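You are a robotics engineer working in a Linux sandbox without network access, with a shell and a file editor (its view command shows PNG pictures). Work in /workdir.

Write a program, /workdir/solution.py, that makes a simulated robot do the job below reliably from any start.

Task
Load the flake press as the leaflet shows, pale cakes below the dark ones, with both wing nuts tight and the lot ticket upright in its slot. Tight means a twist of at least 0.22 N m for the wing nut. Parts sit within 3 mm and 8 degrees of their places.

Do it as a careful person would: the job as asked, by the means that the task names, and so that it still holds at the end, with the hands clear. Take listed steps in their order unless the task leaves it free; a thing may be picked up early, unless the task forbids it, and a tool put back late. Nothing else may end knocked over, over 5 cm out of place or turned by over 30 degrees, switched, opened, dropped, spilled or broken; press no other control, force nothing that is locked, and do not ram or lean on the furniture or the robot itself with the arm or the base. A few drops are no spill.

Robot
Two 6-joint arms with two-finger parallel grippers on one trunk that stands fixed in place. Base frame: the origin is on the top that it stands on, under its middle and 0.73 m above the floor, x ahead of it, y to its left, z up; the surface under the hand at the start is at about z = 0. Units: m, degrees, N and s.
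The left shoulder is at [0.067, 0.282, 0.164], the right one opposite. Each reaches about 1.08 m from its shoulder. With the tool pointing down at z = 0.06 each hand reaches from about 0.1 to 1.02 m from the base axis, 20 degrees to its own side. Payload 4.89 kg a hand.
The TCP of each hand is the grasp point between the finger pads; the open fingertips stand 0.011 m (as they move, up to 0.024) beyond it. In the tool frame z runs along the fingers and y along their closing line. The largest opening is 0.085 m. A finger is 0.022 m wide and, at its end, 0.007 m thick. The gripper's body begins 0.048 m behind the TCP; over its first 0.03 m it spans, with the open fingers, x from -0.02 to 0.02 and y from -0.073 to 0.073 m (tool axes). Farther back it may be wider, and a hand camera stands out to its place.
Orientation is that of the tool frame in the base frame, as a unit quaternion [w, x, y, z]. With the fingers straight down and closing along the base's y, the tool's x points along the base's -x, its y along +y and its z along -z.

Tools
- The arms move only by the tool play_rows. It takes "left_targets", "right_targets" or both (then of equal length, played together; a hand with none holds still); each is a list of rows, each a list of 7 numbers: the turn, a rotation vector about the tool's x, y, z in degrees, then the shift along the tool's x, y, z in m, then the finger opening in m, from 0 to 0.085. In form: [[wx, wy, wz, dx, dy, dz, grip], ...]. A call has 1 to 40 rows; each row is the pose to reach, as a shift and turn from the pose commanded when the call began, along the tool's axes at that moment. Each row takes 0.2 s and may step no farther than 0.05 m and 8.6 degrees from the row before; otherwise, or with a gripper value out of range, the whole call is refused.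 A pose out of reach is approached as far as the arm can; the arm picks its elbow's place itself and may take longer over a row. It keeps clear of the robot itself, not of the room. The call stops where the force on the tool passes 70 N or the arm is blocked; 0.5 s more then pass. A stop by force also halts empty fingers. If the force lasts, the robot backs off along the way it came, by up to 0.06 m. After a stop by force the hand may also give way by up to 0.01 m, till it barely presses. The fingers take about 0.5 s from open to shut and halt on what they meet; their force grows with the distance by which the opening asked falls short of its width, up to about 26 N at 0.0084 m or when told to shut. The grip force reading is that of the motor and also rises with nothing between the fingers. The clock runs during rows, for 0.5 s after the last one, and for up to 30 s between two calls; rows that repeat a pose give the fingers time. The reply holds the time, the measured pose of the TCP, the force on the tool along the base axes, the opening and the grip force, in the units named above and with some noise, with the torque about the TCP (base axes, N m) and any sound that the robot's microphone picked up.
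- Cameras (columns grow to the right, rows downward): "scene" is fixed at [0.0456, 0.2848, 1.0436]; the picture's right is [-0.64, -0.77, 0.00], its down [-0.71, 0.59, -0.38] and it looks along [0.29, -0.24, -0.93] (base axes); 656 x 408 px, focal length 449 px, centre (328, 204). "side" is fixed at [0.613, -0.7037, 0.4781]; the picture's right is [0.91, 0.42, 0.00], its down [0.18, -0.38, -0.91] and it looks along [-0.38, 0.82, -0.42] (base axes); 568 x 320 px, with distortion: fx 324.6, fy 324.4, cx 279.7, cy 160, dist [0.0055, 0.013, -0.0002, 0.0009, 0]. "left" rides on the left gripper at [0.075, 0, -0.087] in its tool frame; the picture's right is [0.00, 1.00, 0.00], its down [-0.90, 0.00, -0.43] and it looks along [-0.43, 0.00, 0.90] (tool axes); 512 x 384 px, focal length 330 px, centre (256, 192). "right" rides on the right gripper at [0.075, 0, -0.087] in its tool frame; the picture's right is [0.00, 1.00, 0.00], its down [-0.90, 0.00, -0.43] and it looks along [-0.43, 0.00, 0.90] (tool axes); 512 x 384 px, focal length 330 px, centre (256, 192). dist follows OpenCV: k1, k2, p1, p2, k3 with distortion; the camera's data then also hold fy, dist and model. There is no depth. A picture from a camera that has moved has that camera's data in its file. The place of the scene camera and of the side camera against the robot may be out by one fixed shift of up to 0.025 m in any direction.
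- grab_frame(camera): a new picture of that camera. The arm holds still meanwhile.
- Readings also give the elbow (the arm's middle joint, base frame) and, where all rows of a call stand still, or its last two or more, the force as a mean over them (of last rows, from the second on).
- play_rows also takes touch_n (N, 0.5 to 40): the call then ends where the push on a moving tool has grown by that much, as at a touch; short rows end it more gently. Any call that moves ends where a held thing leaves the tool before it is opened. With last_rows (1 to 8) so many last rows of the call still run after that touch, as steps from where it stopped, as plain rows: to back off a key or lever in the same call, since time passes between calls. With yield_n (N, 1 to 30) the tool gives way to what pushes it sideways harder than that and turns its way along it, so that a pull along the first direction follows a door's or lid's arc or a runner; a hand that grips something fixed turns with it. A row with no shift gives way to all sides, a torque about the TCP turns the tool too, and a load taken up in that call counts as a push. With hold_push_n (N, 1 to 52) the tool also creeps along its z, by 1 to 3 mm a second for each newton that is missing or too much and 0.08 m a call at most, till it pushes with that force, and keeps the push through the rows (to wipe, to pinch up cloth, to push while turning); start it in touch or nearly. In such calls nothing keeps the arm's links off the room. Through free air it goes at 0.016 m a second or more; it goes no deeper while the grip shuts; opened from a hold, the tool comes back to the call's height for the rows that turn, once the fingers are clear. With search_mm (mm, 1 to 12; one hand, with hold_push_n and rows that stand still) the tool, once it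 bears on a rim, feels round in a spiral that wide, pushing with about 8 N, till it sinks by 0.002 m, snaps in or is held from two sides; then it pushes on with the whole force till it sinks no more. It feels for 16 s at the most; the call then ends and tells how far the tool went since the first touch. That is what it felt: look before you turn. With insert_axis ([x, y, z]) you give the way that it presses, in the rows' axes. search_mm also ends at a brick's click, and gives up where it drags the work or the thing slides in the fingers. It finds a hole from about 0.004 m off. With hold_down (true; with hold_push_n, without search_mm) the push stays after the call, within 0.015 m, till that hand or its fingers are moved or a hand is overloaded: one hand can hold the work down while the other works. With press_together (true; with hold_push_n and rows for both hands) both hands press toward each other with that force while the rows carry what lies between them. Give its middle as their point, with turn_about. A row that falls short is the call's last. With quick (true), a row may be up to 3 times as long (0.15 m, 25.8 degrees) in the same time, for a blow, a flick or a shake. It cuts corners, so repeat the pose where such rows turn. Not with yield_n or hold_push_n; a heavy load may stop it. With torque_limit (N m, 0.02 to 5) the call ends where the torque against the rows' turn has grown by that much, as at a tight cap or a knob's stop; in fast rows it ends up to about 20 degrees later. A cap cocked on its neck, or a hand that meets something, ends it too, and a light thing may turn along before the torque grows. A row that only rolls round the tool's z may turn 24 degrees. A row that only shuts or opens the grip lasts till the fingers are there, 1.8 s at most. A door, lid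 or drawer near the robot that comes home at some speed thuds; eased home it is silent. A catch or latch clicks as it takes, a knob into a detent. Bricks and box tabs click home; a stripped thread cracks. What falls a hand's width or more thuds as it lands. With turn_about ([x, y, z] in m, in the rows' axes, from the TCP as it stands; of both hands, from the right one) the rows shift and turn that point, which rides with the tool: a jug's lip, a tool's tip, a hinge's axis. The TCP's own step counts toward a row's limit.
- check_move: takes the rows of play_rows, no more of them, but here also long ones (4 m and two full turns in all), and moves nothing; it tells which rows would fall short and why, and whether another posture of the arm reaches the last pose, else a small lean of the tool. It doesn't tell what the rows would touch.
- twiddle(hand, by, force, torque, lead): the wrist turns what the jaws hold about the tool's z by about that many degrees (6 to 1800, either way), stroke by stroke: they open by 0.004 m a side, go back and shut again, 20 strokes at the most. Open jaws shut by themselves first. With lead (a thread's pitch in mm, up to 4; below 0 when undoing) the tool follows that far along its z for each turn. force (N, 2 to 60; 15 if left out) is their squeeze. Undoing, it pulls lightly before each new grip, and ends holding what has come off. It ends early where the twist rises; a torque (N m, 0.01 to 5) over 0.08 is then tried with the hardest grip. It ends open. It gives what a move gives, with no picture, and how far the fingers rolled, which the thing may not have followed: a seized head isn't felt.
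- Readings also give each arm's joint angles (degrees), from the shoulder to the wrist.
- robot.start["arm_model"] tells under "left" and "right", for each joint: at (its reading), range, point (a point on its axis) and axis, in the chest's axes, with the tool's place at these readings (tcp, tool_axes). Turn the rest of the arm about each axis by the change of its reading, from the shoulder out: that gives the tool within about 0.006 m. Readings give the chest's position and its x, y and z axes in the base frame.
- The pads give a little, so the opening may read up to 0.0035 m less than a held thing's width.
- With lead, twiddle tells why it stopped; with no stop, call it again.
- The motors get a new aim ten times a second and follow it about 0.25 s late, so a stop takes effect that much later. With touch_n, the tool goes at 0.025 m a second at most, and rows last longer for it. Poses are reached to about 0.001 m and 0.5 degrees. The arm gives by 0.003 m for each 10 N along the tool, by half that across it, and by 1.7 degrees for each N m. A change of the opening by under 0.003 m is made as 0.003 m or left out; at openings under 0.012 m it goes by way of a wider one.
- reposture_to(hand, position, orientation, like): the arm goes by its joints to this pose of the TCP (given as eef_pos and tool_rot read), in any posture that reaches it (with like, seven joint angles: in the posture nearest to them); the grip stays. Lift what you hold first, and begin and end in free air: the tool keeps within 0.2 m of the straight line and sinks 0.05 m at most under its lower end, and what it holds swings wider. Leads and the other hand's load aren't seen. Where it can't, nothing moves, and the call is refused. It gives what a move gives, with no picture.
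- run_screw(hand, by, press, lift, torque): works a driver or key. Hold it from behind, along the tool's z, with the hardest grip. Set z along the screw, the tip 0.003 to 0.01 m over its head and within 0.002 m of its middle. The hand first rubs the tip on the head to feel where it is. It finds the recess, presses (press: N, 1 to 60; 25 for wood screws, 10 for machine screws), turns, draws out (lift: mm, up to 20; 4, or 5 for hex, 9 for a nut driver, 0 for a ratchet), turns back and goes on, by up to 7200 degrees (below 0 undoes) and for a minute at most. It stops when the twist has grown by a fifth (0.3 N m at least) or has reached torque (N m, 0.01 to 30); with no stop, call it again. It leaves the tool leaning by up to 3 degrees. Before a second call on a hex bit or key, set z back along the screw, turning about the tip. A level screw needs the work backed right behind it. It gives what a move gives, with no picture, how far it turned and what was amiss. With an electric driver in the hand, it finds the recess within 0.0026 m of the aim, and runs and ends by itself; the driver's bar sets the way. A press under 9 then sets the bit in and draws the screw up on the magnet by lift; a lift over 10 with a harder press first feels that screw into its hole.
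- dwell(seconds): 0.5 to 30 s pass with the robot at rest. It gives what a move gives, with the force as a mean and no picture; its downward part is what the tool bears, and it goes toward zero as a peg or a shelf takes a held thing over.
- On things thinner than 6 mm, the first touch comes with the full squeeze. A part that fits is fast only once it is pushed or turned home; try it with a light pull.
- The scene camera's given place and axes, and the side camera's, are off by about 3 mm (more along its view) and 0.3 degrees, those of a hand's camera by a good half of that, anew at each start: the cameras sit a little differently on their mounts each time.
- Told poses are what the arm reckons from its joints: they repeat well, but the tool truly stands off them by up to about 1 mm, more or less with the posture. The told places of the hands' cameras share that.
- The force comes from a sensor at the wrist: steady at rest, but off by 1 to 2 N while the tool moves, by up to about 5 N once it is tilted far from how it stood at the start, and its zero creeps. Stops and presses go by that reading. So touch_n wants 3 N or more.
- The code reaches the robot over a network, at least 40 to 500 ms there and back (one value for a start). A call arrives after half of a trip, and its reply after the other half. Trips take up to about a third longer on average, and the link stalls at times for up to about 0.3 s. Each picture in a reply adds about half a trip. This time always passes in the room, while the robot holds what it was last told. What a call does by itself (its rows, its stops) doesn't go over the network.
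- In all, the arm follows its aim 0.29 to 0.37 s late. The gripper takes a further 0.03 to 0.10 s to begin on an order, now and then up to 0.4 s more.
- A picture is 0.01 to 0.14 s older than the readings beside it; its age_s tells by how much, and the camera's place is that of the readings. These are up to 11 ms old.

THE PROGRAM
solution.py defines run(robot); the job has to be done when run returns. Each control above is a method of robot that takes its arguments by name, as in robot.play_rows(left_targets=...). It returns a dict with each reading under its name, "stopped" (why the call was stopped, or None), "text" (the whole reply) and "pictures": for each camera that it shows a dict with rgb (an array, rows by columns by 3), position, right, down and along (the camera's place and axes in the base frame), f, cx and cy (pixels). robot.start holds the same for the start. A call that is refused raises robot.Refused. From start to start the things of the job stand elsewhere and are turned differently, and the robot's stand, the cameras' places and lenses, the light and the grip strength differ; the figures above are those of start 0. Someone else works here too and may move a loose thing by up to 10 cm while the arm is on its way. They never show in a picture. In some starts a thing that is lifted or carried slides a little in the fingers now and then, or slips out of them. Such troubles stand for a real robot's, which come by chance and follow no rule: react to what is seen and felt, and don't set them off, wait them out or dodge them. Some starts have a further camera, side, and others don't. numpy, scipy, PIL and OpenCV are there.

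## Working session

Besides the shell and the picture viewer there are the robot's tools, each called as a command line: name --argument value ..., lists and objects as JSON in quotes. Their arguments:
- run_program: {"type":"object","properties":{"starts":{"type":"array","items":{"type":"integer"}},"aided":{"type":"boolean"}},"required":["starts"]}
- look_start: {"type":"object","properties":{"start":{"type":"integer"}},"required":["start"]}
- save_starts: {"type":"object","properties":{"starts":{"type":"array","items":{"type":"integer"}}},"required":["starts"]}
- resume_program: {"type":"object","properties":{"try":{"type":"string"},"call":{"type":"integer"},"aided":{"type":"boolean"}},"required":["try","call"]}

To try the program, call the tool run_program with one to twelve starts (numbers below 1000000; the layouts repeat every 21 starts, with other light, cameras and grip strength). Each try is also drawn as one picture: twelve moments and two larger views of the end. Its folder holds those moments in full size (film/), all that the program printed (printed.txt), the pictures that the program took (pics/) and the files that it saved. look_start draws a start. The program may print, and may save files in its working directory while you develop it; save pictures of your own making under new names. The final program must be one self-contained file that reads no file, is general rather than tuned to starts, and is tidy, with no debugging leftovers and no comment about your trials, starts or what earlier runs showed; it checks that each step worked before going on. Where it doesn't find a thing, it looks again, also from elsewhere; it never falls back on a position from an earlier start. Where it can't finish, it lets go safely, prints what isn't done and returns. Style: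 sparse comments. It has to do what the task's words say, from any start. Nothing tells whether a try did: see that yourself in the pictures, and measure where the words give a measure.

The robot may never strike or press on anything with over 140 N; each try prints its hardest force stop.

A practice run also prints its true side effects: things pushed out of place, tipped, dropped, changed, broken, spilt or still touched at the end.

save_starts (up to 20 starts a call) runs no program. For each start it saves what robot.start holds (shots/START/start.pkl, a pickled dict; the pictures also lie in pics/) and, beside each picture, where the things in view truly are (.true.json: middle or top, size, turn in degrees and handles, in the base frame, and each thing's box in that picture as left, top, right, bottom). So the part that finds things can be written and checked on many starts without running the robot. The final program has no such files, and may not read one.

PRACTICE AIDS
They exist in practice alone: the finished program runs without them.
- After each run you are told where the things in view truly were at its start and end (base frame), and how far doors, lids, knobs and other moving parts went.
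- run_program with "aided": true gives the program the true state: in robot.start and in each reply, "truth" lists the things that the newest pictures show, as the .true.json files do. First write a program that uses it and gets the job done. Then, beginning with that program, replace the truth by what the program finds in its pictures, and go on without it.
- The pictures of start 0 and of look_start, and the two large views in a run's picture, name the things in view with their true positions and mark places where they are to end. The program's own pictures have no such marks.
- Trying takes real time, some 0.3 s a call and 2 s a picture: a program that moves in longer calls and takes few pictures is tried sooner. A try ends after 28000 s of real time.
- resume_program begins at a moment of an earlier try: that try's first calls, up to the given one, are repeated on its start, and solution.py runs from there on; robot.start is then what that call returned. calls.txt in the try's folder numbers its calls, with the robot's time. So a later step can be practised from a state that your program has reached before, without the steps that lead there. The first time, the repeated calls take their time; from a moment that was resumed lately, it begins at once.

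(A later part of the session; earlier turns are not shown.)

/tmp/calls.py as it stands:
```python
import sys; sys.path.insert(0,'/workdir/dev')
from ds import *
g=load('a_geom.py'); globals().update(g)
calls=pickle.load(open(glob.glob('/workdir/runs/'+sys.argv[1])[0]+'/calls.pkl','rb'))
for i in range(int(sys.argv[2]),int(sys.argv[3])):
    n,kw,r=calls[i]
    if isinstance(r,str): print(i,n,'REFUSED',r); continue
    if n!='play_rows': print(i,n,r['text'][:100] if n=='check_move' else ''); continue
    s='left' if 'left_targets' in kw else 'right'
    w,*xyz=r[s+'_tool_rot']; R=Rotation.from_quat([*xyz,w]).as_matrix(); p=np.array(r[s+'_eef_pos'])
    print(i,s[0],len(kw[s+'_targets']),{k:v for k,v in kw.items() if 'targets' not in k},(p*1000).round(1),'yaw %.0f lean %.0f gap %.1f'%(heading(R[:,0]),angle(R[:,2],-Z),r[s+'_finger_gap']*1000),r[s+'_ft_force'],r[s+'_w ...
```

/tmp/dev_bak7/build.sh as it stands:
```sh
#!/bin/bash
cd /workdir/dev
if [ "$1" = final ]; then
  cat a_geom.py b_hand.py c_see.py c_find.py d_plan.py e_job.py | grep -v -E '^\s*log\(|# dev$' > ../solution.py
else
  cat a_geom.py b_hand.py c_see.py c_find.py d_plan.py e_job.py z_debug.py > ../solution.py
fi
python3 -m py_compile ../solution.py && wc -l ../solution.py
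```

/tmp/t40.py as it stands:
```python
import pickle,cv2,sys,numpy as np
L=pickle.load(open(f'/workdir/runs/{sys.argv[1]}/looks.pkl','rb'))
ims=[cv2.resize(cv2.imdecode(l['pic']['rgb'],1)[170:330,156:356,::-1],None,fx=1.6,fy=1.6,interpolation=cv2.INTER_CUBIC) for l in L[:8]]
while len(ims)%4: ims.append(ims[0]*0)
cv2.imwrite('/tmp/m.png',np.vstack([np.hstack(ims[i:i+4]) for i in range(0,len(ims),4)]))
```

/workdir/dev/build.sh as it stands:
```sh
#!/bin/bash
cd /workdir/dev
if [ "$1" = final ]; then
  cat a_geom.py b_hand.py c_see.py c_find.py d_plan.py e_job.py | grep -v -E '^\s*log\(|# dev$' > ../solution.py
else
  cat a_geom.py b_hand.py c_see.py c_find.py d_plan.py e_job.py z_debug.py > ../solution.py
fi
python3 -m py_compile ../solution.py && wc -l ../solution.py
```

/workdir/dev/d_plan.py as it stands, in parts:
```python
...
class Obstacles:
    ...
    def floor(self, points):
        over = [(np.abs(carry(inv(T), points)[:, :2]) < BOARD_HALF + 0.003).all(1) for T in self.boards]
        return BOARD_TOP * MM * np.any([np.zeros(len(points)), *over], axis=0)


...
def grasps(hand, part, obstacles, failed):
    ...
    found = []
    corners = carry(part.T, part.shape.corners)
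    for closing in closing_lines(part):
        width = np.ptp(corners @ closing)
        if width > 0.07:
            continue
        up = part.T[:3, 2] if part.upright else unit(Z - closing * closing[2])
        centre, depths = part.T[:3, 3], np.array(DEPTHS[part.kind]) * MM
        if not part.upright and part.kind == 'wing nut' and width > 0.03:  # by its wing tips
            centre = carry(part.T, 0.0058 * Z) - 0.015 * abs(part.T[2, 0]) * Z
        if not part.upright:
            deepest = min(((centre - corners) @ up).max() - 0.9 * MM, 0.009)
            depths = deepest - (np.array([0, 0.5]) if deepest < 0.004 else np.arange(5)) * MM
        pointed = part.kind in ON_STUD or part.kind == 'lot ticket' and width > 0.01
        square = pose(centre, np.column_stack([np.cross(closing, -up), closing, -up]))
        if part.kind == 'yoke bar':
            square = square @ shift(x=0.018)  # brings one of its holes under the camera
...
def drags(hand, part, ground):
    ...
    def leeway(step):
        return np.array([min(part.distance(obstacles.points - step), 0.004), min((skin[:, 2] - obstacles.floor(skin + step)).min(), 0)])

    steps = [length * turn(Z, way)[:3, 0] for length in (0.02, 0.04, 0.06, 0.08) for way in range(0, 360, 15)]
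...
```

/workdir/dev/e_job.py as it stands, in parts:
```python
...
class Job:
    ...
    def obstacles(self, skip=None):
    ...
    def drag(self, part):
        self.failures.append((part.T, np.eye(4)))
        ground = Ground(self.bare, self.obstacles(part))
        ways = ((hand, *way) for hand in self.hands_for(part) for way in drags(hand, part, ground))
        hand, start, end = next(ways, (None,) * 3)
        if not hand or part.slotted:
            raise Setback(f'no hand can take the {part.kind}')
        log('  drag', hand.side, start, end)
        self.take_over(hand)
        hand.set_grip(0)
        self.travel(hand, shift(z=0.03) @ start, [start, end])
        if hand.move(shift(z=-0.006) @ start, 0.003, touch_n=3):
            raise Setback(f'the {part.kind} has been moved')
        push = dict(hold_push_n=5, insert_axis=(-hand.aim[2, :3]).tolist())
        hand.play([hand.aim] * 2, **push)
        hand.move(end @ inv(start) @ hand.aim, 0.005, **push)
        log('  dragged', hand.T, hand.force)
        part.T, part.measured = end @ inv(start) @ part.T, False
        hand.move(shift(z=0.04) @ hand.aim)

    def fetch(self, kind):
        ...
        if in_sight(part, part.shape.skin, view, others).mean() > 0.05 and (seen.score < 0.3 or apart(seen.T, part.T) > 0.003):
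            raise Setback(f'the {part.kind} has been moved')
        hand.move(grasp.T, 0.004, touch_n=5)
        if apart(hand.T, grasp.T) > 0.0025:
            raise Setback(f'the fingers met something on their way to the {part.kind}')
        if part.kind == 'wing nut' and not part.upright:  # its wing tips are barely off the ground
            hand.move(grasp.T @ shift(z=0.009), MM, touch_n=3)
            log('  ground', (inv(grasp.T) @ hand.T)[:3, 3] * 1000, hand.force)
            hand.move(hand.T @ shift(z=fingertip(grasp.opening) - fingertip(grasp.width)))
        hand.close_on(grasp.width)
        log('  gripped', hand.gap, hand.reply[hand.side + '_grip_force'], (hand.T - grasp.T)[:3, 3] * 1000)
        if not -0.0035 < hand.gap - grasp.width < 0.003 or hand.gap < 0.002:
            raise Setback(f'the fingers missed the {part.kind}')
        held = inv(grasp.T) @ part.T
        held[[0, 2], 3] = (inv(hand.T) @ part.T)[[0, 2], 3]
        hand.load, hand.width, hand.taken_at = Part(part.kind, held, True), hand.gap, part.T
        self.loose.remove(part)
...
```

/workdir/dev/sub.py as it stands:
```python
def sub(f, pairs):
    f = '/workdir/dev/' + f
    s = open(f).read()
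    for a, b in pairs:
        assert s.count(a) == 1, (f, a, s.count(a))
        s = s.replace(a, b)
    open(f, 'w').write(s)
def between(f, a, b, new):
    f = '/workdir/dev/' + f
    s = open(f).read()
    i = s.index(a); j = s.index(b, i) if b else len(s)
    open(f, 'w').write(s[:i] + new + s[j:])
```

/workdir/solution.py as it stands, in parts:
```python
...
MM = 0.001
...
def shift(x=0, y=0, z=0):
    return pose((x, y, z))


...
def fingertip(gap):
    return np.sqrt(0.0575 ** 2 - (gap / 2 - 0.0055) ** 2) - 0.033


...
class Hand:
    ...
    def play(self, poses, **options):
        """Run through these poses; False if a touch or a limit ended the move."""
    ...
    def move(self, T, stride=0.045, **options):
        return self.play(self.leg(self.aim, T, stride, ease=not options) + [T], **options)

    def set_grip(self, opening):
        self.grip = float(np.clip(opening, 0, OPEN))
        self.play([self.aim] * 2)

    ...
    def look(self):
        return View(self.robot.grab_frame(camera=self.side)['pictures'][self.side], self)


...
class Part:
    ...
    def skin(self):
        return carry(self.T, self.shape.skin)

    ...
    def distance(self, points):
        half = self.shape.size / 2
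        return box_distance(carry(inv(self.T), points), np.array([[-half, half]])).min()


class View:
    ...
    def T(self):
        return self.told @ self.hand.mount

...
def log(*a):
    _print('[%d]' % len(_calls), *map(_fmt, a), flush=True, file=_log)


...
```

run_program --starts '[2100,2106,2108,2109,2119,2130]' --aided false

```text
start 2100: the program ran to its end; ended at 1452 s after 856 calls; force stops 0; side effects: none; picture: runs/047_start2100/film.png
truly, at the start (base frame, m): press bed middle [0.279, 0.089, 0.065], turned -25.0 degrees; pale leaf cake middle [0.233, 0.4, 0.019], turned -95.0 degrees; dark leaf cake middle [0.315, 0.4, 0.019], turned -95.0 degrees; parting plate middle [0.312, -0.085, 0.023], turned -90.0 degrees; follower block middle [0.412, 0.4, 0.025], turned 1.0 degrees; die spring middle [0.236, 0.253, 0.024], turned 8.0 degrees; pale leaf cake middle [0.196, 0.327, 0.018], turned 27.0 degrees; dark leaf cake middle [0.315, 0.315, 0.019], turned -85.0 degrees; parting plate middle [0.312, -0.17, 0.023], turned -90.0 degrees; follower block middle [0.419, 0.24, 0.025], turned 105.0 degrees; die spring middle [0.32, 0.222, 0.024], turned -129.0 degrees; yoke bar middle [0.422, -0.193, 0.017], turned 109.0 degrees; lot ticket middle [0.315, -0.235, 0.036], turned -180.0 degrees; wing nut middle [0.233, -0.09, 0.022], turned 90.0 degrees; wing nut middle [0.177, -0.186, 0.007], turned 88.0 degrees; flake press leaflet middle [0.587, 0.046, 0.133], turned -91.0 degrees
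truly, at the end (base frame, m): press bed middle [0.279, 0.088, 0.065], turned -25.0 degrees; pale leaf cake middle [0.246, 0.103, 0.026], turned -115.0 degrees; dark leaf cake middle [0.312, 0.072, 0.047], turned -115.0 degrees; parting plate middle [0.247, 0.104, 0.036], turned -115.0 degrees; follower block middle [0.312, 0.073, 0.069], turned -25.0 degrees; die spring middle [0.36, 0.051, 0.108], turned -16.0 degrees; pale leaf cake middle [0.311, 0.073, 0.026], turned -115.0 degrees; dark leaf cake middle [0.246, 0.103, 0.047], turned -115.0 degrees; parting plate middle [0.311, 0.073, 0.036], turned 155.0 degrees; follower block middle [0.246, 0.103, 0.069], turned 66.0 degrees; die spring middle [0.198, 0.126, 0.108], turned -157.0 degrees; yoke bar middle [0.278, 0.089, 0.089], turned 155.0 degrees; lot ticket middle [0.263, 0.054, 0.043], turned 155.0 degrees; wing nut middle [0.359, 0.051, 0.131], turned -173.0 degrees; wing nut middle [0.198, 0.126, 0.131], turned 136.0 degrees; filter flannel middle [0.425, -0.403, 0.02], its own corners [[0.413, -0.408, 0.001], [0.348, -0.49, 0.01], [0.378, -0.491, 0.041], [0.548, -0.341, 0.001]], 26% lying open
[856] The press is loaded.

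start 2106: the program ran to its end; ended at 1544 s after 830 calls; force stops 0; side effects: none; picture: runs/047_start2106/film.png
truly, at the start (base frame, m): press bed middle [0.338, -0.063, 0.065], turned -90.0 degrees; pale leaf cake middle [0.218, 0.241, 0.019], turned 0.0 degrees; dark leaf cake middle [0.315, 0.25, 0.019], turned -95.0 degrees; parting plate middle [0.312, -0.235, 0.023], turned -90.0 degrees; follower block middle [0.44, 0.24, 0.022], turned 103.0 degrees; die spring middle [0.282, 0.069, 0.024], turned 80.0 degrees; pale leaf cake middle [0.234, 0.146, 0.019], turned 110.0 degrees; dark leaf cake middle [0.328, 0.176, 0.019], turned -57.0 degrees; parting plate middle [0.312, -0.32, 0.023], turned -90.0 degrees; follower block middle [0.422, 0.117, 0.025], turned -144.0 degrees; die spring middle [0.334, 0.093, 0.024], turned 27.0 degrees; yoke bar middle [0.4, -0.3, 0.017], turned -90.0 degrees; lot ticket middle [0.315, -0.385, 0.036], turned 180.0 degrees; wing nut middle [0.203, -0.385, 0.022], turned 66.0 degrees; wing nut middle [0.171, -0.312, 0.007], turned -87.0 degrees; flake press leaflet middle [0.585, -0.094, 0.133], turned -91.0 degrees
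truly, at the end (base frame, m): press bed middle [0.337, -0.063, 0.065], turned -89.0 degrees; pale leaf cake middle [0.337, -0.026, 0.026], turned -90.0 degrees; dark leaf cake middle [0.338, -0.099, 0.047], turned -89.0 degrees; parting plate middle [0.339, -0.099, 0.036], turned 1.0 degrees; follower block middle [0.338, -0.099, 0.069], turned 1.0 degrees; die spring middle [0.34, -0.151, 0.108], turned 79.0 degrees; pale leaf cake middle [0.339, -0.098, 0.026], turned -90.0 degrees; dark leaf cake middle [0.337, -0.026, 0.047], turned -89.0 degrees; parting plate middle [0.337, -0.026, 0.036], turned 91.0 degrees; follower block middle [0.338, -0.026, 0.069], turned -179.0 degrees; die spring middle [0.338, 0.027, 0.108], turned 18.0 degrees; yoke bar middle [0.338, -0.062, 0.089], turned 91.0 degrees; lot ticket middle [0.3, -0.063, 0.043], turned -90.0 degrees; wing nut middle [0.336, 0.026, 0.131], turned 103.0 degrees; wing nut middle [0.339, -0.152, 0.131], turned 86.0 degrees; filter flannel middle [0.425, -0.553, 0.02], its own corners [[0.413, -0.558, 0.001], [0.348, -0.64, 0.01], [0.378, -0.641, 0.041], [0.548, -0.491, 0.001]], 26% lying open
[830] The press is loaded.

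start 2108: the program ran to its end; ended at 1909 s after 1057 calls; force stops 0; side effects: none; picture: runs/047_start2108/film.png
truly, at the start (base frame, m): press bed middle [0.284, 0.095, 0.065], turned 173.0 degrees; pale leaf cake middle [0.226, 0.404, 0.019], turned -93.0 degrees; dark leaf cake middle [0.308, 0.408, 0.019], turned -93.0 degrees; parting plate middle [0.312, -0.071, 0.023], turned -88.0 degrees; follower block middle [0.386, 0.429, 0.025], turned -52.0 degrees; die spring middle [0.342, 0.27, 0.024], turned -81.0 degrees; pale leaf cake middle [0.192, 0.276, 0.018], turned 153.0 degrees; dark leaf cake middle [0.312, 0.323, 0.019], turned -83.0 degrees; parting plate middle [0.314, -0.156, 0.023], turned -88.0 degrees; follower block middle [0.441, 0.265, 0.022], turned 92.0 degrees; die spring middle [0.367, 0.31, 0.024], turned 35.0 degrees; yoke bar middle [0.402, -0.133, 0.017], turned -88.0 degrees; lot ticket middle [0.319, -0.22, 0.036], turned -178.0 degrees; wing nut middle [0.259, -0.043, 0.022], turned 78.0 degrees; wing nut middle [0.177, -0.175, 0.007], turned -86.0 degrees; flake press leaflet middle [0.58, 0.088, 0.133], turned -91.0 degrees
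truly, at the end (base frame, m): press bed middle [0.283, 0.095, 0.065], turned 173.0 degrees; pale leaf cake middle [0.248, 0.099, 0.026], turned -97.0 degrees; dark leaf cake middle [0.32, 0.089, 0.047], turned -97.0 degrees; parting plate middle [0.247, 0.098, 0.036], turned -97.0 degrees; follower block middle [0.32, 0.09, 0.069], turned -97.0 degrees; die spring middle [0.372, 0.083, 0.108], turned 123.0 degrees; pale leaf cake middle [0.319, 0.091, 0.026], turned -7.0 degrees; dark leaf cake middle [0.248, 0.098, 0.047], turned -97.0 degrees; parting plate middle [0.319, 0.09, 0.036], turned 174.0 degrees; follower block middle [0.248, 0.099, 0.069], turned -7.0 degrees; die spring middle [0.195, 0.105, 0.108], turned -14.0 degrees; yoke bar middle [0.283, 0.094, 0.089], turned 173.0 degrees; lot ticket middle [0.288, 0.132, 0.043], turned 173.0 degrees; wing nut middle [0.372, 0.084, 0.131], turned 124.0 degrees; wing nut middle [0.195, 0.105, 0.131], turned -7.0 degrees; filter flannel middle [0.425, -0.403, 0.02], its own corners [[0.413, -0.408, 0.001], [0.348, -0.49, 0.01], [0.378, -0.491, 0.041], [0.547, -0.341, 0.001]], 26% lying open
[351] Setback: the follower block does not go home.
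[387] Setback: the follower block has slipped out of the fingers.
[456] Setback: the follower block has slipped out of the fingers.
[1057] The press is loaded.

start 2109: the program ran to its end; ended at 2476 s after 1362 calls; force stops 7, the hardest at 70 N; side effects: none; picture: runs/047_start2109/film.png
truly, at the start (base frame, m): press bed middle [0.303, 0.059, 0.065], turned -159.0 degrees; pale leaf cake middle [0.216, 0.39, 0.019], turned -27.0 degrees; dark leaf cake middle [0.208, 0.228, 0.019], turned 46.0 degrees; parting plate middle [0.312, -0.085, 0.023], turned -90.0 degrees; follower block middle [0.305, 0.34, 0.025], turned -170.0 degrees; die spring middle [0.401, 0.269, 0.024], turned 57.0 degrees; pale leaf cake middle [0.233, 0.315, 0.019], turned -85.0 degrees; dark leaf cake middle [0.331, 0.246, 0.019], turned -125.0 degrees; parting plate middle [0.312, -0.17, 0.023], turned -90.0 degrees; follower block middle [0.412, 0.213, 0.025], turned 8.0 degrees; die spring middle [0.29, 0.411, 0.024], turned -145.0 degrees; yoke bar middle [0.4, -0.15, 0.017], turned -90.0 degrees; lot ticket middle [0.315, -0.235, 0.036], turned 180.0 degrees; wing nut middle [0.18, -0.172, 0.009], turned -91.0 degrees; wing nut middle [0.258, -0.205, 0.022], turned -79.0 degrees; flake press leaflet middle [0.586, 0.041, 0.133], turned -90.0 degrees
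truly, at the end (base frame, m): press bed middle [0.303, 0.059, 0.065], turned -159.0 degrees; pale leaf cake middle [0.335, 0.072, 0.026], turned -159.0 degrees; dark leaf cake middle [0.269, 0.046, 0.047], turned 111.0 degrees; parting plate middle [0.269, 0.047, 0.036], turned -69.0 degrees; follower block middle [0.269, 0.047, 0.069], turned -159.0 degrees; die spring middle [0.385, 0.09, 0.108], turned 39.0 degrees; pale leaf cake middle [0.269, 0.046, 0.026], turned -69.0 degrees; dark leaf cake middle [0.337, 0.072, 0.047], turned -69.0 degrees; parting plate middle [0.336, 0.072, 0.036], turned -159.0 degrees; follower block middle [0.336, 0.072, 0.069], turned 111.0 degrees; die spring middle [0.218, 0.027, 0.108], turned 119.0 degrees; yoke bar middle [0.303, 0.059, 0.089], turned -159.0 degrees; lot ticket middle [0.318, -0.234, 0.036], turned -180.0 degrees; wing nut middle [0.194, -0.185, 0.011], turned -73.0 degrees; wing nut middle [0.219, 0.027, 0.132], turned -136.0 degrees; filter flannel middle [0.425, -0.403, 0.02], its own corners [[0.413, -0.408, 0.001], [0.348, -0.49, 0.01], [0.378, -0.491, 0.041], [0.548, -0.341, 0.001]], 26% lying open
[560] Setback: the fingers missed the wing nut.
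[617] Setback: the fingers missed the wing nut.
[691] Setback: the wing nut is not where it was seen.
[765] Setback: the wing nut is not where it was seen.
[839] Setback: the wing nut is not where it was seen.
[913] Setback: the wing nut is not where it was seen.
[987] Setback: the wing nut is not where it was seen.
[1061] Setback: the wing nut is not where it was seen.
[1135] Setback: the wing nut is not where it was seen.
[1209] Setback: the wing nut is not where it was seen.
[1283] Setback: the wing nut is not where it was seen.
[1357] Setback: the wing nut is not where it was seen.
[1362] Not done: 1 x wing nut not in place, 1 x lot ticket not in place, wing nuts not tight

start 2119: the program ran to its end; ended at 1451 s after 840 calls; force stops 0; side effects: none; picture: runs/047_start2119/film.png
truly, at the start (base frame, m): press bed middle [0.315, -0.015, 0.065], turned -90.0 degrees; pale leaf cake middle [0.209, 0.293, 0.019], turned 145.0 degrees; dark leaf cake middle [0.315, 0.3, 0.019], turned -95.0 degrees; parting plate middle [0.317, -0.192, 0.023], turned -91.0 degrees; follower block middle [0.409, 0.319, 0.025], turned -179.0 degrees; die spring middle [0.454, 0.133, 0.009], turned -89.0 degrees; pale leaf cake middle [0.233, 0.215, 0.019], turned -85.0 degrees; dark leaf cake middle [0.315, 0.215, 0.019], turned -85.0 degrees; parting plate middle [0.316, -0.277, 0.023], turned -91.0 degrees; follower block middle [0.385, 0.192, 0.025], turned -165.0 degrees; die spring middle [0.218, 0.148, 0.024], turned 145.0 degrees; yoke bar middle [0.404, -0.258, 0.017], turned -91.0 degrees; lot ticket middle [0.318, -0.342, 0.036], turned 179.0 degrees; wing nut middle [0.213, -0.202, 0.022], turned 11.0 degrees; wing nut middle [0.225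, -0.275, 0.022], turned -137.0 degrees; flake press leaflet middle [0.579, 0.102, 0.133], turned -89.0 degrees
truly, at the end (base frame, m): press bed middle [0.314, -0.015, 0.065], turned -90.0 degrees; pale leaf cake middle [0.314, -0.052, 0.026], turned 0.0 degrees; dark leaf cake middle [0.313, -0.051, 0.047], turned -180.0 degrees; parting plate middle [0.313, -0.051, 0.036], turned 0.0 degrees; follower block middle [0.314, -0.052, 0.069], turned 90.0 degrees; die spring middle [0.314, 0.074, 0.108], turned -98.0 degrees; pale leaf cake middle [0.313, 0.02, 0.026], turned -180.0 degrees; dark leaf cake middle [0.313, 0.021, 0.047], turned -180.0 degrees; parting plate middle [0.313, 0.021, 0.036], turned -90.0 degrees; follower block middle [0.313, 0.021, 0.069], turned 90.0 degrees; die spring middle [0.313, -0.104, 0.108], turned 128.0 degrees; yoke bar middle [0.313, -0.015, 0.089], turned -90.0 degrees; lot ticket middle [0.276, -0.015, 0.043], turned -90.0 degrees; wing nut middle [0.313, 0.074, 0.131], turned 73.0 degrees; wing nut middle [0.314, -0.104, 0.131], turned -9.0 degrees; filter flannel middle [0.425, -0.503, 0.02], its own corners [[0.413, -0.508, 0.001], [0.348, -0.59, 0.01], [0.378, -0.591, 0.041], [0.547, -0.441, 0.001]], 26% lying open
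[840] The press is loaded.

start 2130: the program ran to its end; ended at 1337 s after 833 calls; force stops 0; side effects: none; picture: runs/047_start2130/film.png
truly, at the start (base frame, m): press bed middle [0.303, 0.059, 0.065], turned -159.0 degrees; pale leaf cake middle [0.216, 0.39, 0.019], turned -27.0 degrees; dark leaf cake middle [0.208, 0.228, 0.019], turned 46.0 degrees; parting plate middle [0.312, -0.085, 0.023], turned -90.0 degrees; follower block middle [0.305, 0.34, 0.025], turned -170.0 degrees; die spring middle [0.401, 0.269, 0.024], turned 57.0 degrees; pale leaf cake middle [0.233, 0.315, 0.019], turned -85.0 degrees; dark leaf cake middle [0.331, 0.246, 0.019], turned -125.0 degrees; parting plate middle [0.312, -0.17, 0.023], turned -90.0 degrees; follower block middle [0.412, 0.213, 0.025], turned 8.0 degrees; die spring middle [0.29, 0.411, 0.024], turned -145.0 degrees; yoke bar middle [0.4, -0.15, 0.017], turned -90.0 degrees; lot ticket middle [0.315, -0.235, 0.036], turned 180.0 degrees; wing nut middle [0.18, -0.172, 0.009], turned -91.0 degrees; wing nut middle [0.258, -0.205, 0.022], turned -79.0 degrees; flake press leaflet middle [0.586, 0.041, 0.133], turned -90.0 degrees
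truly, at the end (base frame, m): press bed middle [0.303, 0.058, 0.065], turned -159.0 degrees; pale leaf cake middle [0.27, 0.045, 0.026], turned 21.0 degrees; dark leaf cake middle [0.269, 0.045, 0.047], turned 111.0 degrees; parting plate middle [0.269, 0.045, 0.036], turned -69.0 degrees; follower block middle [0.269, 0.045, 0.069], turned -159.0 degrees; die spring middle [0.385, 0.09, 0.108], turned 40.0 degrees; pale leaf cake middle [0.337, 0.071, 0.026], turned 111.0 degrees; dark leaf cake middle [0.337, 0.07, 0.047], turned -69.0 degrees; parting plate middle [0.336, 0.071, 0.036], turned -159.0 degrees; follower block middle [0.336, 0.072, 0.069], turned 111.0 degrees; die spring middle [0.219, 0.025, 0.108], turned 134.0 degrees; yoke bar middle [0.303, 0.058, 0.089], turned -159.0 degrees; lot ticket middle [0.289, 0.093, 0.043], turned -159.0 degrees; wing nut middle [0.386, 0.09, 0.131], turned 86.0 degrees; wing nut middle [0.219, 0.026, 0.131], turned 34.0 degrees; filter flannel middle [0.425, -0.403, 0.02], its own corners [[0.413, -0.408, 0.001], [0.348, -0.49, 0.01], [0.378, -0.491, 0.041], [0.548, -0.341, 0.001]], 26% lying open
[833] The press is loaded.
```

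```bash
cd /workdir/runs; for r in 047_*; do echo "== $r"; grep -E "SOUND|STOP|ERROR|!! Setback|staging|  ground" $r/log.txt | grep -v "it sank" | sed -E 's/staging (\S+) <[^>]*>/staging \1/' | cut -c1-130; grep tighten $r/log.txt | grep -v "==" | tail -2 | sed -E 's/\(.* ([^ ]+ [^ ]+)\)/.. \1/' | cut -c1-100; done
```

```text
== 047_start2100
[56]   staging 4 <[413.7, 150.0, 26.3] yaw -180.0 tilt 160.0>
[112]   staging 6.8 <[419.5, 150.0, 27.1] yaw 180.0 tilt 146.0>
[479]   ground [-0.3, 0.2, 3.8] [0.4, 0.6, 0.8]
[486]   staging 200.9 <[308.0, -322.2, 23.8] yaw 90.0 tilt 180.0>
[508]   ground [0.3, -0.3, 3.9] [0.3, 0.9, 1.0]
[515]   staging 58.11 <[378.8, -142.6, 33.3] yaw 120.0 tilt 112.0>
[791]   tighten 1 64 .. 0.24 0.68 0.018
[805]   tighten -1 20 .. 0.31 0.9 0.018
== 047_start2106
[431]   staging 7.1 <[318.7, -472.0, 28.0] yaw 150.0 tilt 146.0>
[528]   ground [-0.3, -0.1, 3.8] [0.7, 0.8, 2.2]
[535]   staging 208.5 <[190.8, -120.1, 25.5] yaw -150.0 tilt 139.0>
[557]   ground [0.0, -0.1, 3.8] [0.8, -0.1, 0.4]
[564]   staging 62.62 <[277.1, 140.1, 32.8] yaw -150.0 tilt 112.0>
[765]   tighten 1 44 .. 0.19 0.41 0.0179
[778]   tighten -1 16 .. 0.19 0.36 0.0179
== 047_start2108
[56]   staging 4 <[486.1, 384.0, 26.3] yaw -180.0 tilt 160.0>
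[115]   staging 5.4 <[283.8, 258.0, 43.4] yaw -180.0 tilt 153.0>
[351] !! Setback: the follower block does not go home.
[379]   STOP stopped in row 15 (left hand): the held thing left the tool; the commanded pose is now the measured one
[379]   SOUND heard: thud
[387] !! Setback: the follower block has slipped out of the fingers.
[456]   STOP stopped in row 7 (left hand): the held thing left the tool; the commanded pose is now the measured one
[456] !! Setback: the follower block has slipped out of the fingers.
[632]   staging 24.23 <[359.3, 374.8, 31.5] yaw -150.0 tilt 112.0>
[767]   ground [-0.5, 0.5, 2.8] [0.8, 0.1, 4.1]
[774]   staging 200.6 <[296.8, -314.2, 23.8] yaw 120.0 tilt 180.0>
[796]   ground [-0.3, -0.3, 3.8] [0.8, -1.2, 0.9]
[803]   staging 42.05 <[396.1, -174.3, 32.5] yaw 150.0 tilt 118.0>
[993]   tighten 1 94 .. 0.35 0.43 0.018
[1007]   tighten -1 20 .. 0.32 0.46 0.018
== 047_start2109
[56]   staging 4.3 <[196.9, 128.6, 26.9] yaw 150.0 tilt 160.0>
[83]   staging 4.3 <[278.2, 155.4, 26.7] yaw 150.0 tilt 160.0>
[555]   ground [-0.1, -0.0, 3.1] [0.0, -0.3, 0.3]
[559]   STOP stopped in row 1 (right hand): the held thing left the tool; the commanded pose is now the measured one
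[560] !! Setback: the fingers missed the wing nut.
[612]   ground [0.2, -0.4, 3.3] [-0.4, 0.1, -0.1]
[616]   STOP stopped in row 2 (right hand): the held thing left the tool; the commanded pose is now the measured one
[617] !! Setback: the fingers missed the wing nut.
[691] !! Setback: the wing nut is not where it was seen.
[755]   STOP stopped in row 12 (right hand): the force on the tool passed its limit at 70 N (the readings are from after the stop)
[765] !! Setback: the wing nut is not where it was seen.
[829]   STOP stopped in row 12 (right hand): the force on the tool passed its limit at 70 N (the readings are from after the stop)
[839] !! Setback: the wing nut is not where it was seen.
[903]   STOP stopped in row 11 (right hand): the force on the tool passed its limit at 70 N (the readings are from after the stop)
[913] !! Setback: the wing nut is not where it was seen.
[977]   STOP stopped in row 11 (right hand): the force on the tool passed its limit at 70 N (the readings are from after the stop)
[987] !! Setback: the wing nut is not where it was seen.
[1051]   STOP stopped in row 11 (right hand): the force on the tool passed its limit at 70 N (the readings are from after the stop
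[1061] !! Setback: the wing nut is not where it was seen.
[1125]   STOP stopped in row 12 (right hand): the force on the tool passed its limit at 70 N (the readings are from after the stop
[1135] !! Setback: the wing nut is not where it was seen.
[1209] !! Setback: the wing nut is not where it was seen.
[1283] !! Setback: the wing nut is not where it was seen.
[1347]   STOP stopped in row 12 (right hand): the force on the tool passed its limit at 70 N (the readings are from after the stop
[1357] !! Setback: the wing nut is not where it was seen.
== 047_start2119
[56]   staging 2.4 <[194.9, 51.0, 26.0] yaw -180.0 tilt 168.0>
[391]   staging 28.2 <[371.0, 273.6, 31.5] yaw -120.0 tilt 112.0>
[484]   staging 2.4 <[254.1, -264.0, 39.1] yaw 180.0 tilt 168.0>
[774]   tighten -1 182 .. 0.35 0.4 0.018
[787]   tighten 1 16 .. 0.18 0.5 0.018
== 047_start2130
[56]   staging 4 <[386.7, 384.0, 37.8] yaw 180.0 tilt 160.0>
[112]   staging 4.3 <[197.1, 128.5, 27.3] yaw 150.0 tilt 160.0>
[551]   ground [0.1, 0.0, 3.5] [-0.4, -1.0, -0.4]
[558]   staging 37.04 <[263.0, -123.8, 35.0] yaw -150.0 tilt 112.0>
[768]   tighten -1 174 .. 0.21 0.37 0.0181
[782]   tighten 1 20 .. 0.29 0.69 0.0181
```

```bash
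cd /workdir/runs; /tmp/lg 047_start2109 540 770 200; python3 /tmp/calls.py 047_start2109 553 560 | cut -c1-130;  python3 /tmp/calls.py 047_start2109 611 617 | cut -c1-130; python3 /tmp/calls.py 047_start2109 748 764 | cut -c1-130
```

```text
[540] == wing nut None
[549]   inspect 3 <[180.0, -170.8, 8.9] yaw -91.7 tilt 90.8> 0.8559
[549]   grasp 37.1 <[174.2, -170.7, 23.7] yaw 178.6 tilt 180.0> 0.03876
[553]   pre-grasp [0.3, 0.0, -0.0] 0.3721 0.8391
[555]   ground [-0.1, -0.0, 3.1] [0.0, -0.3, 0.3]
[559]   STOP stopped in row 1 (right hand): the held thing left the tool; the commanded pose is now the measured one
[560]   gripped 0.0314 1.1 [-0.0, -0.2, 0.2]
[560] !! Setback: the fingers missed the wing nut.
[586] press left 3 <[302.3, 59.0, 0.0] yaw -159.2 tilt 0.0> 0.7804 [-1.2, -0.0, 1.9, -0.1, -0.1, -0.0]
[586] survey ((wing nut <[174.3, -172.6, 9.0] yaw -107.6 tilt 89.9> 0.8239) (lot ticket <[315.2, -233.7, 36.0] yaw 179.8 tilt 0.0> 0.9442))
[586] == wing nut None
[597] press right 3 <[302.7, 60.1, 0.0] yaw -159.0 tilt 0.0> 0.7967 [-0.0, 1.3, -1.6, -0.1, 0.1, 0.0]
[606]   inspect 3 <[174.3, -172.2, 9.0] yaw -107.9 tilt 90.3> 0.8423
[606]   grasp 40.49 <[167.4, -170.0, 25.5] yaw 162.2 tilt 168.0> 0.03876
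[610]   pre-grasp [0.2, 0.2, -0.0] 0.266 0.8012
[612]   ground [0.2, -0.4, 3.3] [-0.4, 0.1, -0.1]
[616]   STOP stopped in row 2 (right hand): the held thing left the tool; the commanded pose is now the measured one
[617]   gripped 0.0314 0.1 [0.1, 0.3, 0.3]
[617] !! Setback: the fingers missed the wing nut.
[655] press left 3 <[302.2, 59.1, 0.0] yaw -159.2 tilt 0.0> 0.7732 [-1.2, -0.0, 1.9, -0.1, -0.1, -0.0]
[655] survey ((wing nut <[190.9, -180.6, 10.5] yaw 102.4 tilt 0.0> 0.7336) (lot ticket <[315.3, -233.8, 36.0] yaw -179.7 tilt 0.0> 0.9553))
[655] == wing nut None
[666] press right 3 <[302.8, 60.1, 0.0] yaw -159.1 tilt 0.0> 0.7894 [-0.0, 1.3, -1.6, -0.1, 0.1, 0.0]
[675]   inspect 3 <[190.8, -179.9, 10.5] yaw 102.6 tilt 0.0> 0.8469
[675] == wing nut None
[675]   drag right <[190.8, -179.9, 44.4] yaw 90.0 tilt 180.0> <[250.8, -179.9, 44.4] yaw 90.0 tilt 180.0>
[681]   dragged <[250.1, -179.8, 35.2] yaw 90.0 tilt 180.0> [-2.8, -0.6, 4.4]
[682] == wing nut None
[691]   inspect 3 <[250.8, -179.9, 10.5] yaw 102.6 tilt 0.0> 0
[691] !! Setback: the wing nut is not where it was seen.
[729] press left 3 <[302.3, 59.1, 0.0] yaw -159.2 tilt 0.0> 0.7498 [-1.2, -0.0, 1.9, -0.1, -0.1, -0.0]
[729] survey ((wing nut <[191.3, -181.0, 10.5] yaw 102.1 tilt 0.0> 0.7078) (lot ticket <[315.4, -233.7, 36.0] yaw 179.9 tilt 0.0> 0.9582))
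[729] == wing nut None
[740] press right 3 <[302.6, 59.9, 0.0] yaw -159.1 tilt 0.0> 0.8113 [-0.0, 1.3, -1.6, -0.1, 0.1, 0.0]
[749]   inspect 3 <[191.4, -180.5, 10.5] yaw 102.7 tilt 0.0> 0.8357
[749] == wing nut None
[749]   drag right <[191.4, -180.5, 44.4] yaw 90.0 tilt 180.0> <[251.4, -180.5, 44.4] yaw 90.0 tilt 180.0>
[755]   STOP stopped in row 12 (right hand): the force on the tool passed its limit at 70 N (the readings are from after the stop); the commanded pose is now the measured one
[755]   dragged <[238.5, -180.7, 35.1] yaw 89.8 tilt 179.9> [-0.5, -0.6, 0.3]
[756] == wing nut None
[765]   inspect 3 <[251.4, -180.5, 10.5] yaw 102.7 tilt 0.0> 0
[765] !! Setback: the wing nut is not where it was seen.
553 r 13 {'touch_n': 5} [ 174.3 -170.5   23.8] yaw 178 lean 0 gap 54.7 [-0.3, 0.1, -0.1] [0.0, -0.07, 0.0] 
554 r 11 {'touch_n': 3} [ 174.3 -170.7   20.6] yaw 178 lean 0 gap 54.7 [0.0, -0.3, 0.3] [0.05, -0.04, 0.01] stopped in row 6 (righ
555 r 3 {} [ 174.4 -170.5   23.1] yaw 178 lean 0 gap 54.7 [-0.2, 0.1, -0.2] [-0.02, -0.05, 0.0] 
556 r 2 {} [ 174.3 -170.5   23. ] yaw 179 lean 0 gap 42.9 [-0.2, 0.1, -0.4] [-0.03, -0.04, -0.01] 
557 r 2 {} [ 174.3 -170.5   23.1] yaw 179 lean 0 gap 38.7 [-0.1, -0.2, 0.3] [0.01, -0.06, -0.01] 
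558 r 2 {} [ 174.2 -170.6   23.5] yaw 179 lean 0 gap 35.2 [-0.5, -0.3, 0.0] [0.06, -0.06, -0.01] stopped in row 1 (right hand): th
559 r 2 {} [ 174.2 -170.9   23.9] yaw 179 lean 0 gap 31.4 [-0.5, 0.2, 0.5] [0.02, -0.07, -0.01] 
611 r 11 {'touch_n': 3} [ 167.8 -170.6   22.2] yaw 162 lean 12 gap 55.0 [-0.4, 0.1, -0.1] [0.0, -0.08, 0.03] stopped in row 6 (rig
612 r 3 {} [ 167.6 -170.    25.3] yaw 162 lean 12 gap 55.0 [-0.4, 0.1, -0.6] [-0.02, -0.11, 0.01] 
613 r 2 {} [ 167.6 -170.    25.3] yaw 162 lean 12 gap 43.2 [-0.3, 0.0, -0.6] [0.0, -0.1, 0.01] 
614 r 2 {} [ 167.6 -170.    25.3] yaw 162 lean 12 gap 39.0 [-0.2, 0.1, -0.5] [-0.02, -0.07, 0.01] 
615 r 2 {} [ 167.6 -169.8   25.4] yaw 162 lean 12 gap 34.9 [-0.4, -0.9, 1.7] [0.07, -0.12, 0.03] stopped in row 2 (right hand): th
616 r 2 {} [ 167.5 -169.7   25.8] yaw 162 lean 12 gap 31.4 [-0.1, -0.1, 0.2] [0.0, -0.05, 0.02] 
748 grab_frame 
749 r 2 {} [ 183.1 -180.8  109.2] yaw 180 lean 5 gap 0.0 [-0.2, -0.3, -0.7] [0.05, -0.08, 0.01] 
750 check_move every row is in reach
751 r 14 {} [ 192.1 -180.8   74.3] yaw 90 lean 0 gap 0.0 [-0.7, -0.1, -0.2] [0.01, -0.11, 0.01] 
752 r 13 {'touch_n': 3} [ 191.7 -181.    44.3] yaw 90 lean 0 gap 0.0 [-0.2, -0.4, 0.6] [0.05, -0.02, 0.01] stopped in row 12 (righ
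753 r 2 {'hold_push_n': 5, 'insert_axis': [-0.0014164235106296785, -0.0014124223142719678, 0.9999979994018212]} [ 191.7 -181.    4
754 r 13 {'hold_push_n': 5, 'insert_axis': [-0.0014164235106296785, -0.0014124223142719678, 0.9999979994018212]} [ 238.5 -180.7   
755 r 3 {} [ 238.2 -180.8   75.4] yaw 90 lean 0 gap 0.0 [-0.3, -0.1, -0.6] [0.01, -0.05, 0.0] 
756 check_move every row is in reach
757 r 14 {} [ 293.2 -180.4   99.7] yaw 180 lean 25 gap 0.0 [-0.7, -0.9, -0.2] [0.13, -0.03, -0.05] 
758 grab_frame 
759 check_move every row is in reach
760 r 13 {} [ 249.9 -189.   108.7] yaw -100 lean 5 gap 0.0 [-0.3, -0.3, -0.5] [0.08, -0.06, 0.0] 
761 grab_frame 
762 check_move every row is in reach
763 r 12 {} [ 242.7 -179.8  108.5] yaw -180 lean 5 gap 0.0 [-0.7, -0.5, -0.2] [0.09, -0.15, 0.01] 
```

```bash
cd /workdir/dev && python3 - <<'E'
from sub import sub
sub('d_plan.py', [("if not part.upright and part.kind == 'wing nut' and width > 0.03:  # by its wing tips", "if part.kind == 'wing nut' and width > 0.03:  # by its wing tips"),
("""        return np.array([min(part.distance(obstacles.points - step), 0.004), min((skin[:, 2] - obstacles.floor(skin + step)).min(), 0)])
""", """        in_board = (skin[:, 2] < obstacles.floor(skin + step) - 2 * MM).mean()
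        return np.array([min(part.distance(obstacles.points - step), 0.004), -0.02 * in_board])
""")])
sub('e_job.py', [("""        push = dict(hold_push_n=5, insert_axis=(-hand.aim[2, :3]).tolist())
        hand.play([hand.aim] * 2, **push)
        hand.move(end @ inv(start) @ hand.aim, 0.005, **push)
""", """        hand.move(shift(z=-0.002) @ hand.aim)
        hand.move(end @ inv(start) @ hand.aim, 0.005, touch_n=12)
"""),
("hand.move(hand.T @ shift(z=fingertip(grasp.opening) - fingertip(grasp.width)))", "hand.move(hand.T @ shift(z=fingertip(grasp.opening) - fingertip(grasp.width) + MM))")])
E
cat > /tmp/hook3.py <<'E'


def _work(self):
    hand = min(self.hands, key=lambda h: h.T[2, 3])
    self.active = hand
    hand.move(hand.T @ shift(z=fingertip(0.05476) - fingertip(0.03876) + MM))
    hand.look()
    for opening in (0.0428, 0.0388, 0.0348, 0.0308, 0):
        if opening or hand.gap > 0.035:
            hand.set_grip(opening)
        log(opening, hand.gap, hand.reply[hand.side + '_grip_force'], hand.force, hand.T)
        hand.look()
    hand.move(shift(z=0.03) @ hand.aim)
    log(hand.gap)
    hand.look()


Job.work = _work
Job.withdraw = lambda self: None
Job.undone = lambda self: ['(test)']
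E
./build.sh; cat /tmp/hook3.py >> ../solution.py; /tmp/lg 047_start2108 325 470 170
```

```text
1745 ../solution.py
[329]   inspect 3 <[440.5, 265.4, 21.8] yaw 1.9 tilt 19.5> 0.8866
[329]   grasp 6.527 <[445.1, 265.7, 35.0] yaw -178.1 tilt 160.5> 0.05
[333]   pre-grasp [0.1, -0.1, -0.0] 0.1203 0.7302
[339]   gripped 0.05 37.3 [0.1, -0.3, -0.4]
[340] == follower block follower block
[343]   press check 0.4495
[343]   hold [0.0, -0.4, -0.0] [-1.8, 0.0, 1.8] (1.375 1.389) 2.442
[345]   lowered 6.204 8.007 [-1.1, -0.3, 2.8] [0.3, -0.3]
[346]   STOP stopped in row 2 (left hand): it sank and bears again, or is held from two sides; the commanded pose is now the measured one
[346]   search (the left tool went since the first touch: [-0.002, 0.0003, 0.0002])
[348]   again 6.104 [-0.1, -1.0, 2.4]
[349]   STOP stopped in row 2 (left hand): it sank and bears again, or is held from two sides; the commanded pose is now the measured one
[349]   search (the left tool went since the first touch: [0.0013, 0.0013, 0.0003])
[351]   again 6.404 [-1.0, -1.1, 2.4]
[351] !! Setback: the follower block does not go home.
[375] press right 3 <[284.3, 94.6, 0.0] yaw 173.1 tilt 0.0> 0.7686 [0.5, -1.4, -5.0, 0.0, 0.0, 0.0]
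[375]   seated? follower block 1 [2.8, -1.0, -1.9] 16.8 0.04647
[375] survey ((yoke bar <[401.1, -133.0, 17.0] yaw 91.9 tilt 0.0> 0.7924) (die spring <[340.8, 270.1, 24.0] yaw 7.0 tilt 0.0> 0.772) (die spring <[366.5, 310.2, 24.0] yaw
[375] == follower block follower block
[379]   STOP stopped in row 15 (left hand): the held thing left the tool; the commanded pose is now the measured one
[379]   SOUND heard: thud
[385] press left 2 <[284.1, 95.3, 0.0] yaw 172.8 tilt 0.0> 0.7722 [1.2, -1.0, 4.7, -0.0, -0.2, -0.1]
[387] !! Setback: the follower block has slipped out of the fingers.
[423] press right 3 <[284.3, 94.7, 0.0] yaw 173.2 tilt 0.0> 0.7751 [0.5, -1.4, -5.0, 0.0, 0.0, 0.0]
[423]   seated? follower block 1 [2.1, -0.7, -2.5] 13.67 0.04003
[423] survey ((follower block <[320.4, 261.7, 25.0] yaw 40.3 tilt 0.0> 0.8102) (yoke bar <[401.2, -132.9, 17.0] yaw 92.1 tilt 0.0> 0.8042) (die spring <[366.2, 310.0, 24.
[423] == follower block None
[434] press left 3 <[284.1, 95.2, 0.0] yaw 172.7 tilt 0.0> 0.7452 [1.2, -1.0, 4.7, -0.0, -0.2, -0.1]
[443]   inspect 3 <[321.4, 261.7, 25.0] yaw 40.4 tilt 0.0> 0.8421
[443]   grasp 1.102 <[321.4, 261.7, 39.1] yaw 130.4 tilt 180.0> 0.05
[447]   pre-grasp [0.1, 0.1, -0.0] 0.04287 0.7154
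[453]   gripped 0.05 37.8 [-0.3, 0.1, -0.6]
[454] == follower block follower block
[456]   STOP stopped in row 7 (left hand): the held thing left the tool; the commanded pose is now the measured one
[456] !! Setback: the follower block has slipped out of the fingers.
```

resume_program --try "047_start2109" --call 555

```text
start 2109: the program ran to its end; ended at 1092 s after 13 calls; force stops 0; side effects: none; picture: runs/048_start2109/film.png
truly, at the start (base frame, m): press bed middle [0.303, 0.059, 0.065], turned -159.0 degrees; pale leaf cake middle [0.216, 0.39, 0.019], turned -27.0 degrees; dark leaf cake middle [0.208, 0.228, 0.019], turned 46.0 degrees; parting plate middle [0.312, -0.085, 0.023], turned -90.0 degrees; follower block middle [0.305, 0.34, 0.025], turned -170.0 degrees; die spring middle [0.401, 0.269, 0.024], turned 57.0 degrees; pale leaf cake middle [0.233, 0.315, 0.019], turned -85.0 degrees; dark leaf cake middle [0.331, 0.246, 0.019], turned -125.0 degrees; parting plate middle [0.312, -0.17, 0.023], turned -90.0 degrees; follower block middle [0.412, 0.213, 0.025], turned 8.0 degrees; die spring middle [0.29, 0.411, 0.024], turned -145.0 degrees; yoke bar middle [0.4, -0.15, 0.017], turned -90.0 degrees; lot ticket middle [0.315, -0.235, 0.036], turned 180.0 degrees; wing nut middle [0.18, -0.172, 0.009], turned -91.0 degrees; wing nut middle [0.258, -0.205, 0.022], turned -79.0 degrees; flake press leaflet middle [0.586, 0.041, 0.133], turned -90.0 degrees
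truly, at the end (base frame, m): press bed middle [0.303, 0.059, 0.065], turned -159.0 degrees; pale leaf cake middle [0.335, 0.072, 0.026], turned -159.0 degrees; dark leaf cake middle [0.269, 0.046, 0.047], turned 111.0 degrees; parting plate middle [0.269, 0.047, 0.036], turned -69.0 degrees; follower block middle [0.269, 0.047, 0.069], turned -159.0 degrees; die spring middle [0.385, 0.09, 0.108], turned 39.0 degrees; pale leaf cake middle [0.269, 0.046, 0.026], turned -69.0 degrees; dark leaf cake middle [0.337, 0.072, 0.047], turned -69.0 degrees; parting plate middle [0.336, 0.072, 0.036], turned -159.0 degrees; follower block middle [0.336, 0.072, 0.069], turned 111.0 degrees; die spring middle [0.218, 0.027, 0.108], turned 119.0 degrees; yoke bar middle [0.303, 0.059, 0.089], turned -159.0 degrees; lot ticket middle [0.315, -0.235, 0.036], turned -180.0 degrees; wing nut middle [0.187, -0.174, 0.014], turned -68.0 degrees; wing nut middle [0.219, 0.027, 0.132], turned -136.0 degrees; fittings board middle [0.315, -0.15, 0.012], turned -90.0 degrees
[13] Not done: (test)
```

```bash
cd /workdir/runs; cat 048_start2109/log.txt | cut -c1-200; python3 /tmp/t40.py 048_start2109
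```

```text
[3] 0.0428 0.0429 0 [-0.2, 0.5, 1.2] <[174.4, -170.4, 22.3] yaw 178.9 tilt 179.9>
[5] 0.0388 0.0384 4.8 [-0.1, 0.3, 1.5] <[174.4, -170.5, 23.3] yaw 178.9 tilt 179.9>
[7]   STOP stopped in row 1 (right hand): the held thing left the tool; the commanded pose is now the measured one
[7] 0.0348 0.0352 1.6 [1.1, 1.2, 1.8] <[174.3, -170.5, 23.5] yaw 178.9 tilt 180.0>
[9] 0.0308 0.0317 0 [-0.8, -0.9, 2.4] <[174.1, -170.6, 23.8] yaw 178.9 tilt 179.9>
[10] 0 0.0317 0 [-0.8, -0.9, 2.4] <[174.1, -170.6, 23.8] yaw 178.9 tilt 179.9>
[12] 0.0314
[13] !! Not done: (test)
```

```bash
cd /workdir/dev; ls; wc -l *.py; ls /workdir/runs | tail -5
```

```text
a_geom.py
b_hand.py
base0.py
build.sh
c_find.py
c_see.py
collect.py
crop.py
d_plan.py
ds.py
e_job.py
fitreach.py
kin.py
meas.py
mk.py
mont.py
sub.py
x_common.py
x_nut.py
x_phys.py
x_t.py
z_debug.py
z_faults.py
   185 a_geom.py
   241 b_hand.py
    42 base0.py
   234 c_find.py
   237 c_see.py
    50 collect.py
    13 crop.py
   230 d_plan.py
    50 ds.py
   523 e_job.py
    39 fitreach.py
    27 kin.py
    44 meas.py
    23 mk.py
    14 mont.py
    12 sub.py
    22 x_common.py
    51 x_nut.py
    80 x_phys.py
    23 x_t.py
    95 z_debug.py
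    26 z_faults.py
  2261 total
047_start2108
047_start2109
047_start2119
047_start2130
048_start2109
```

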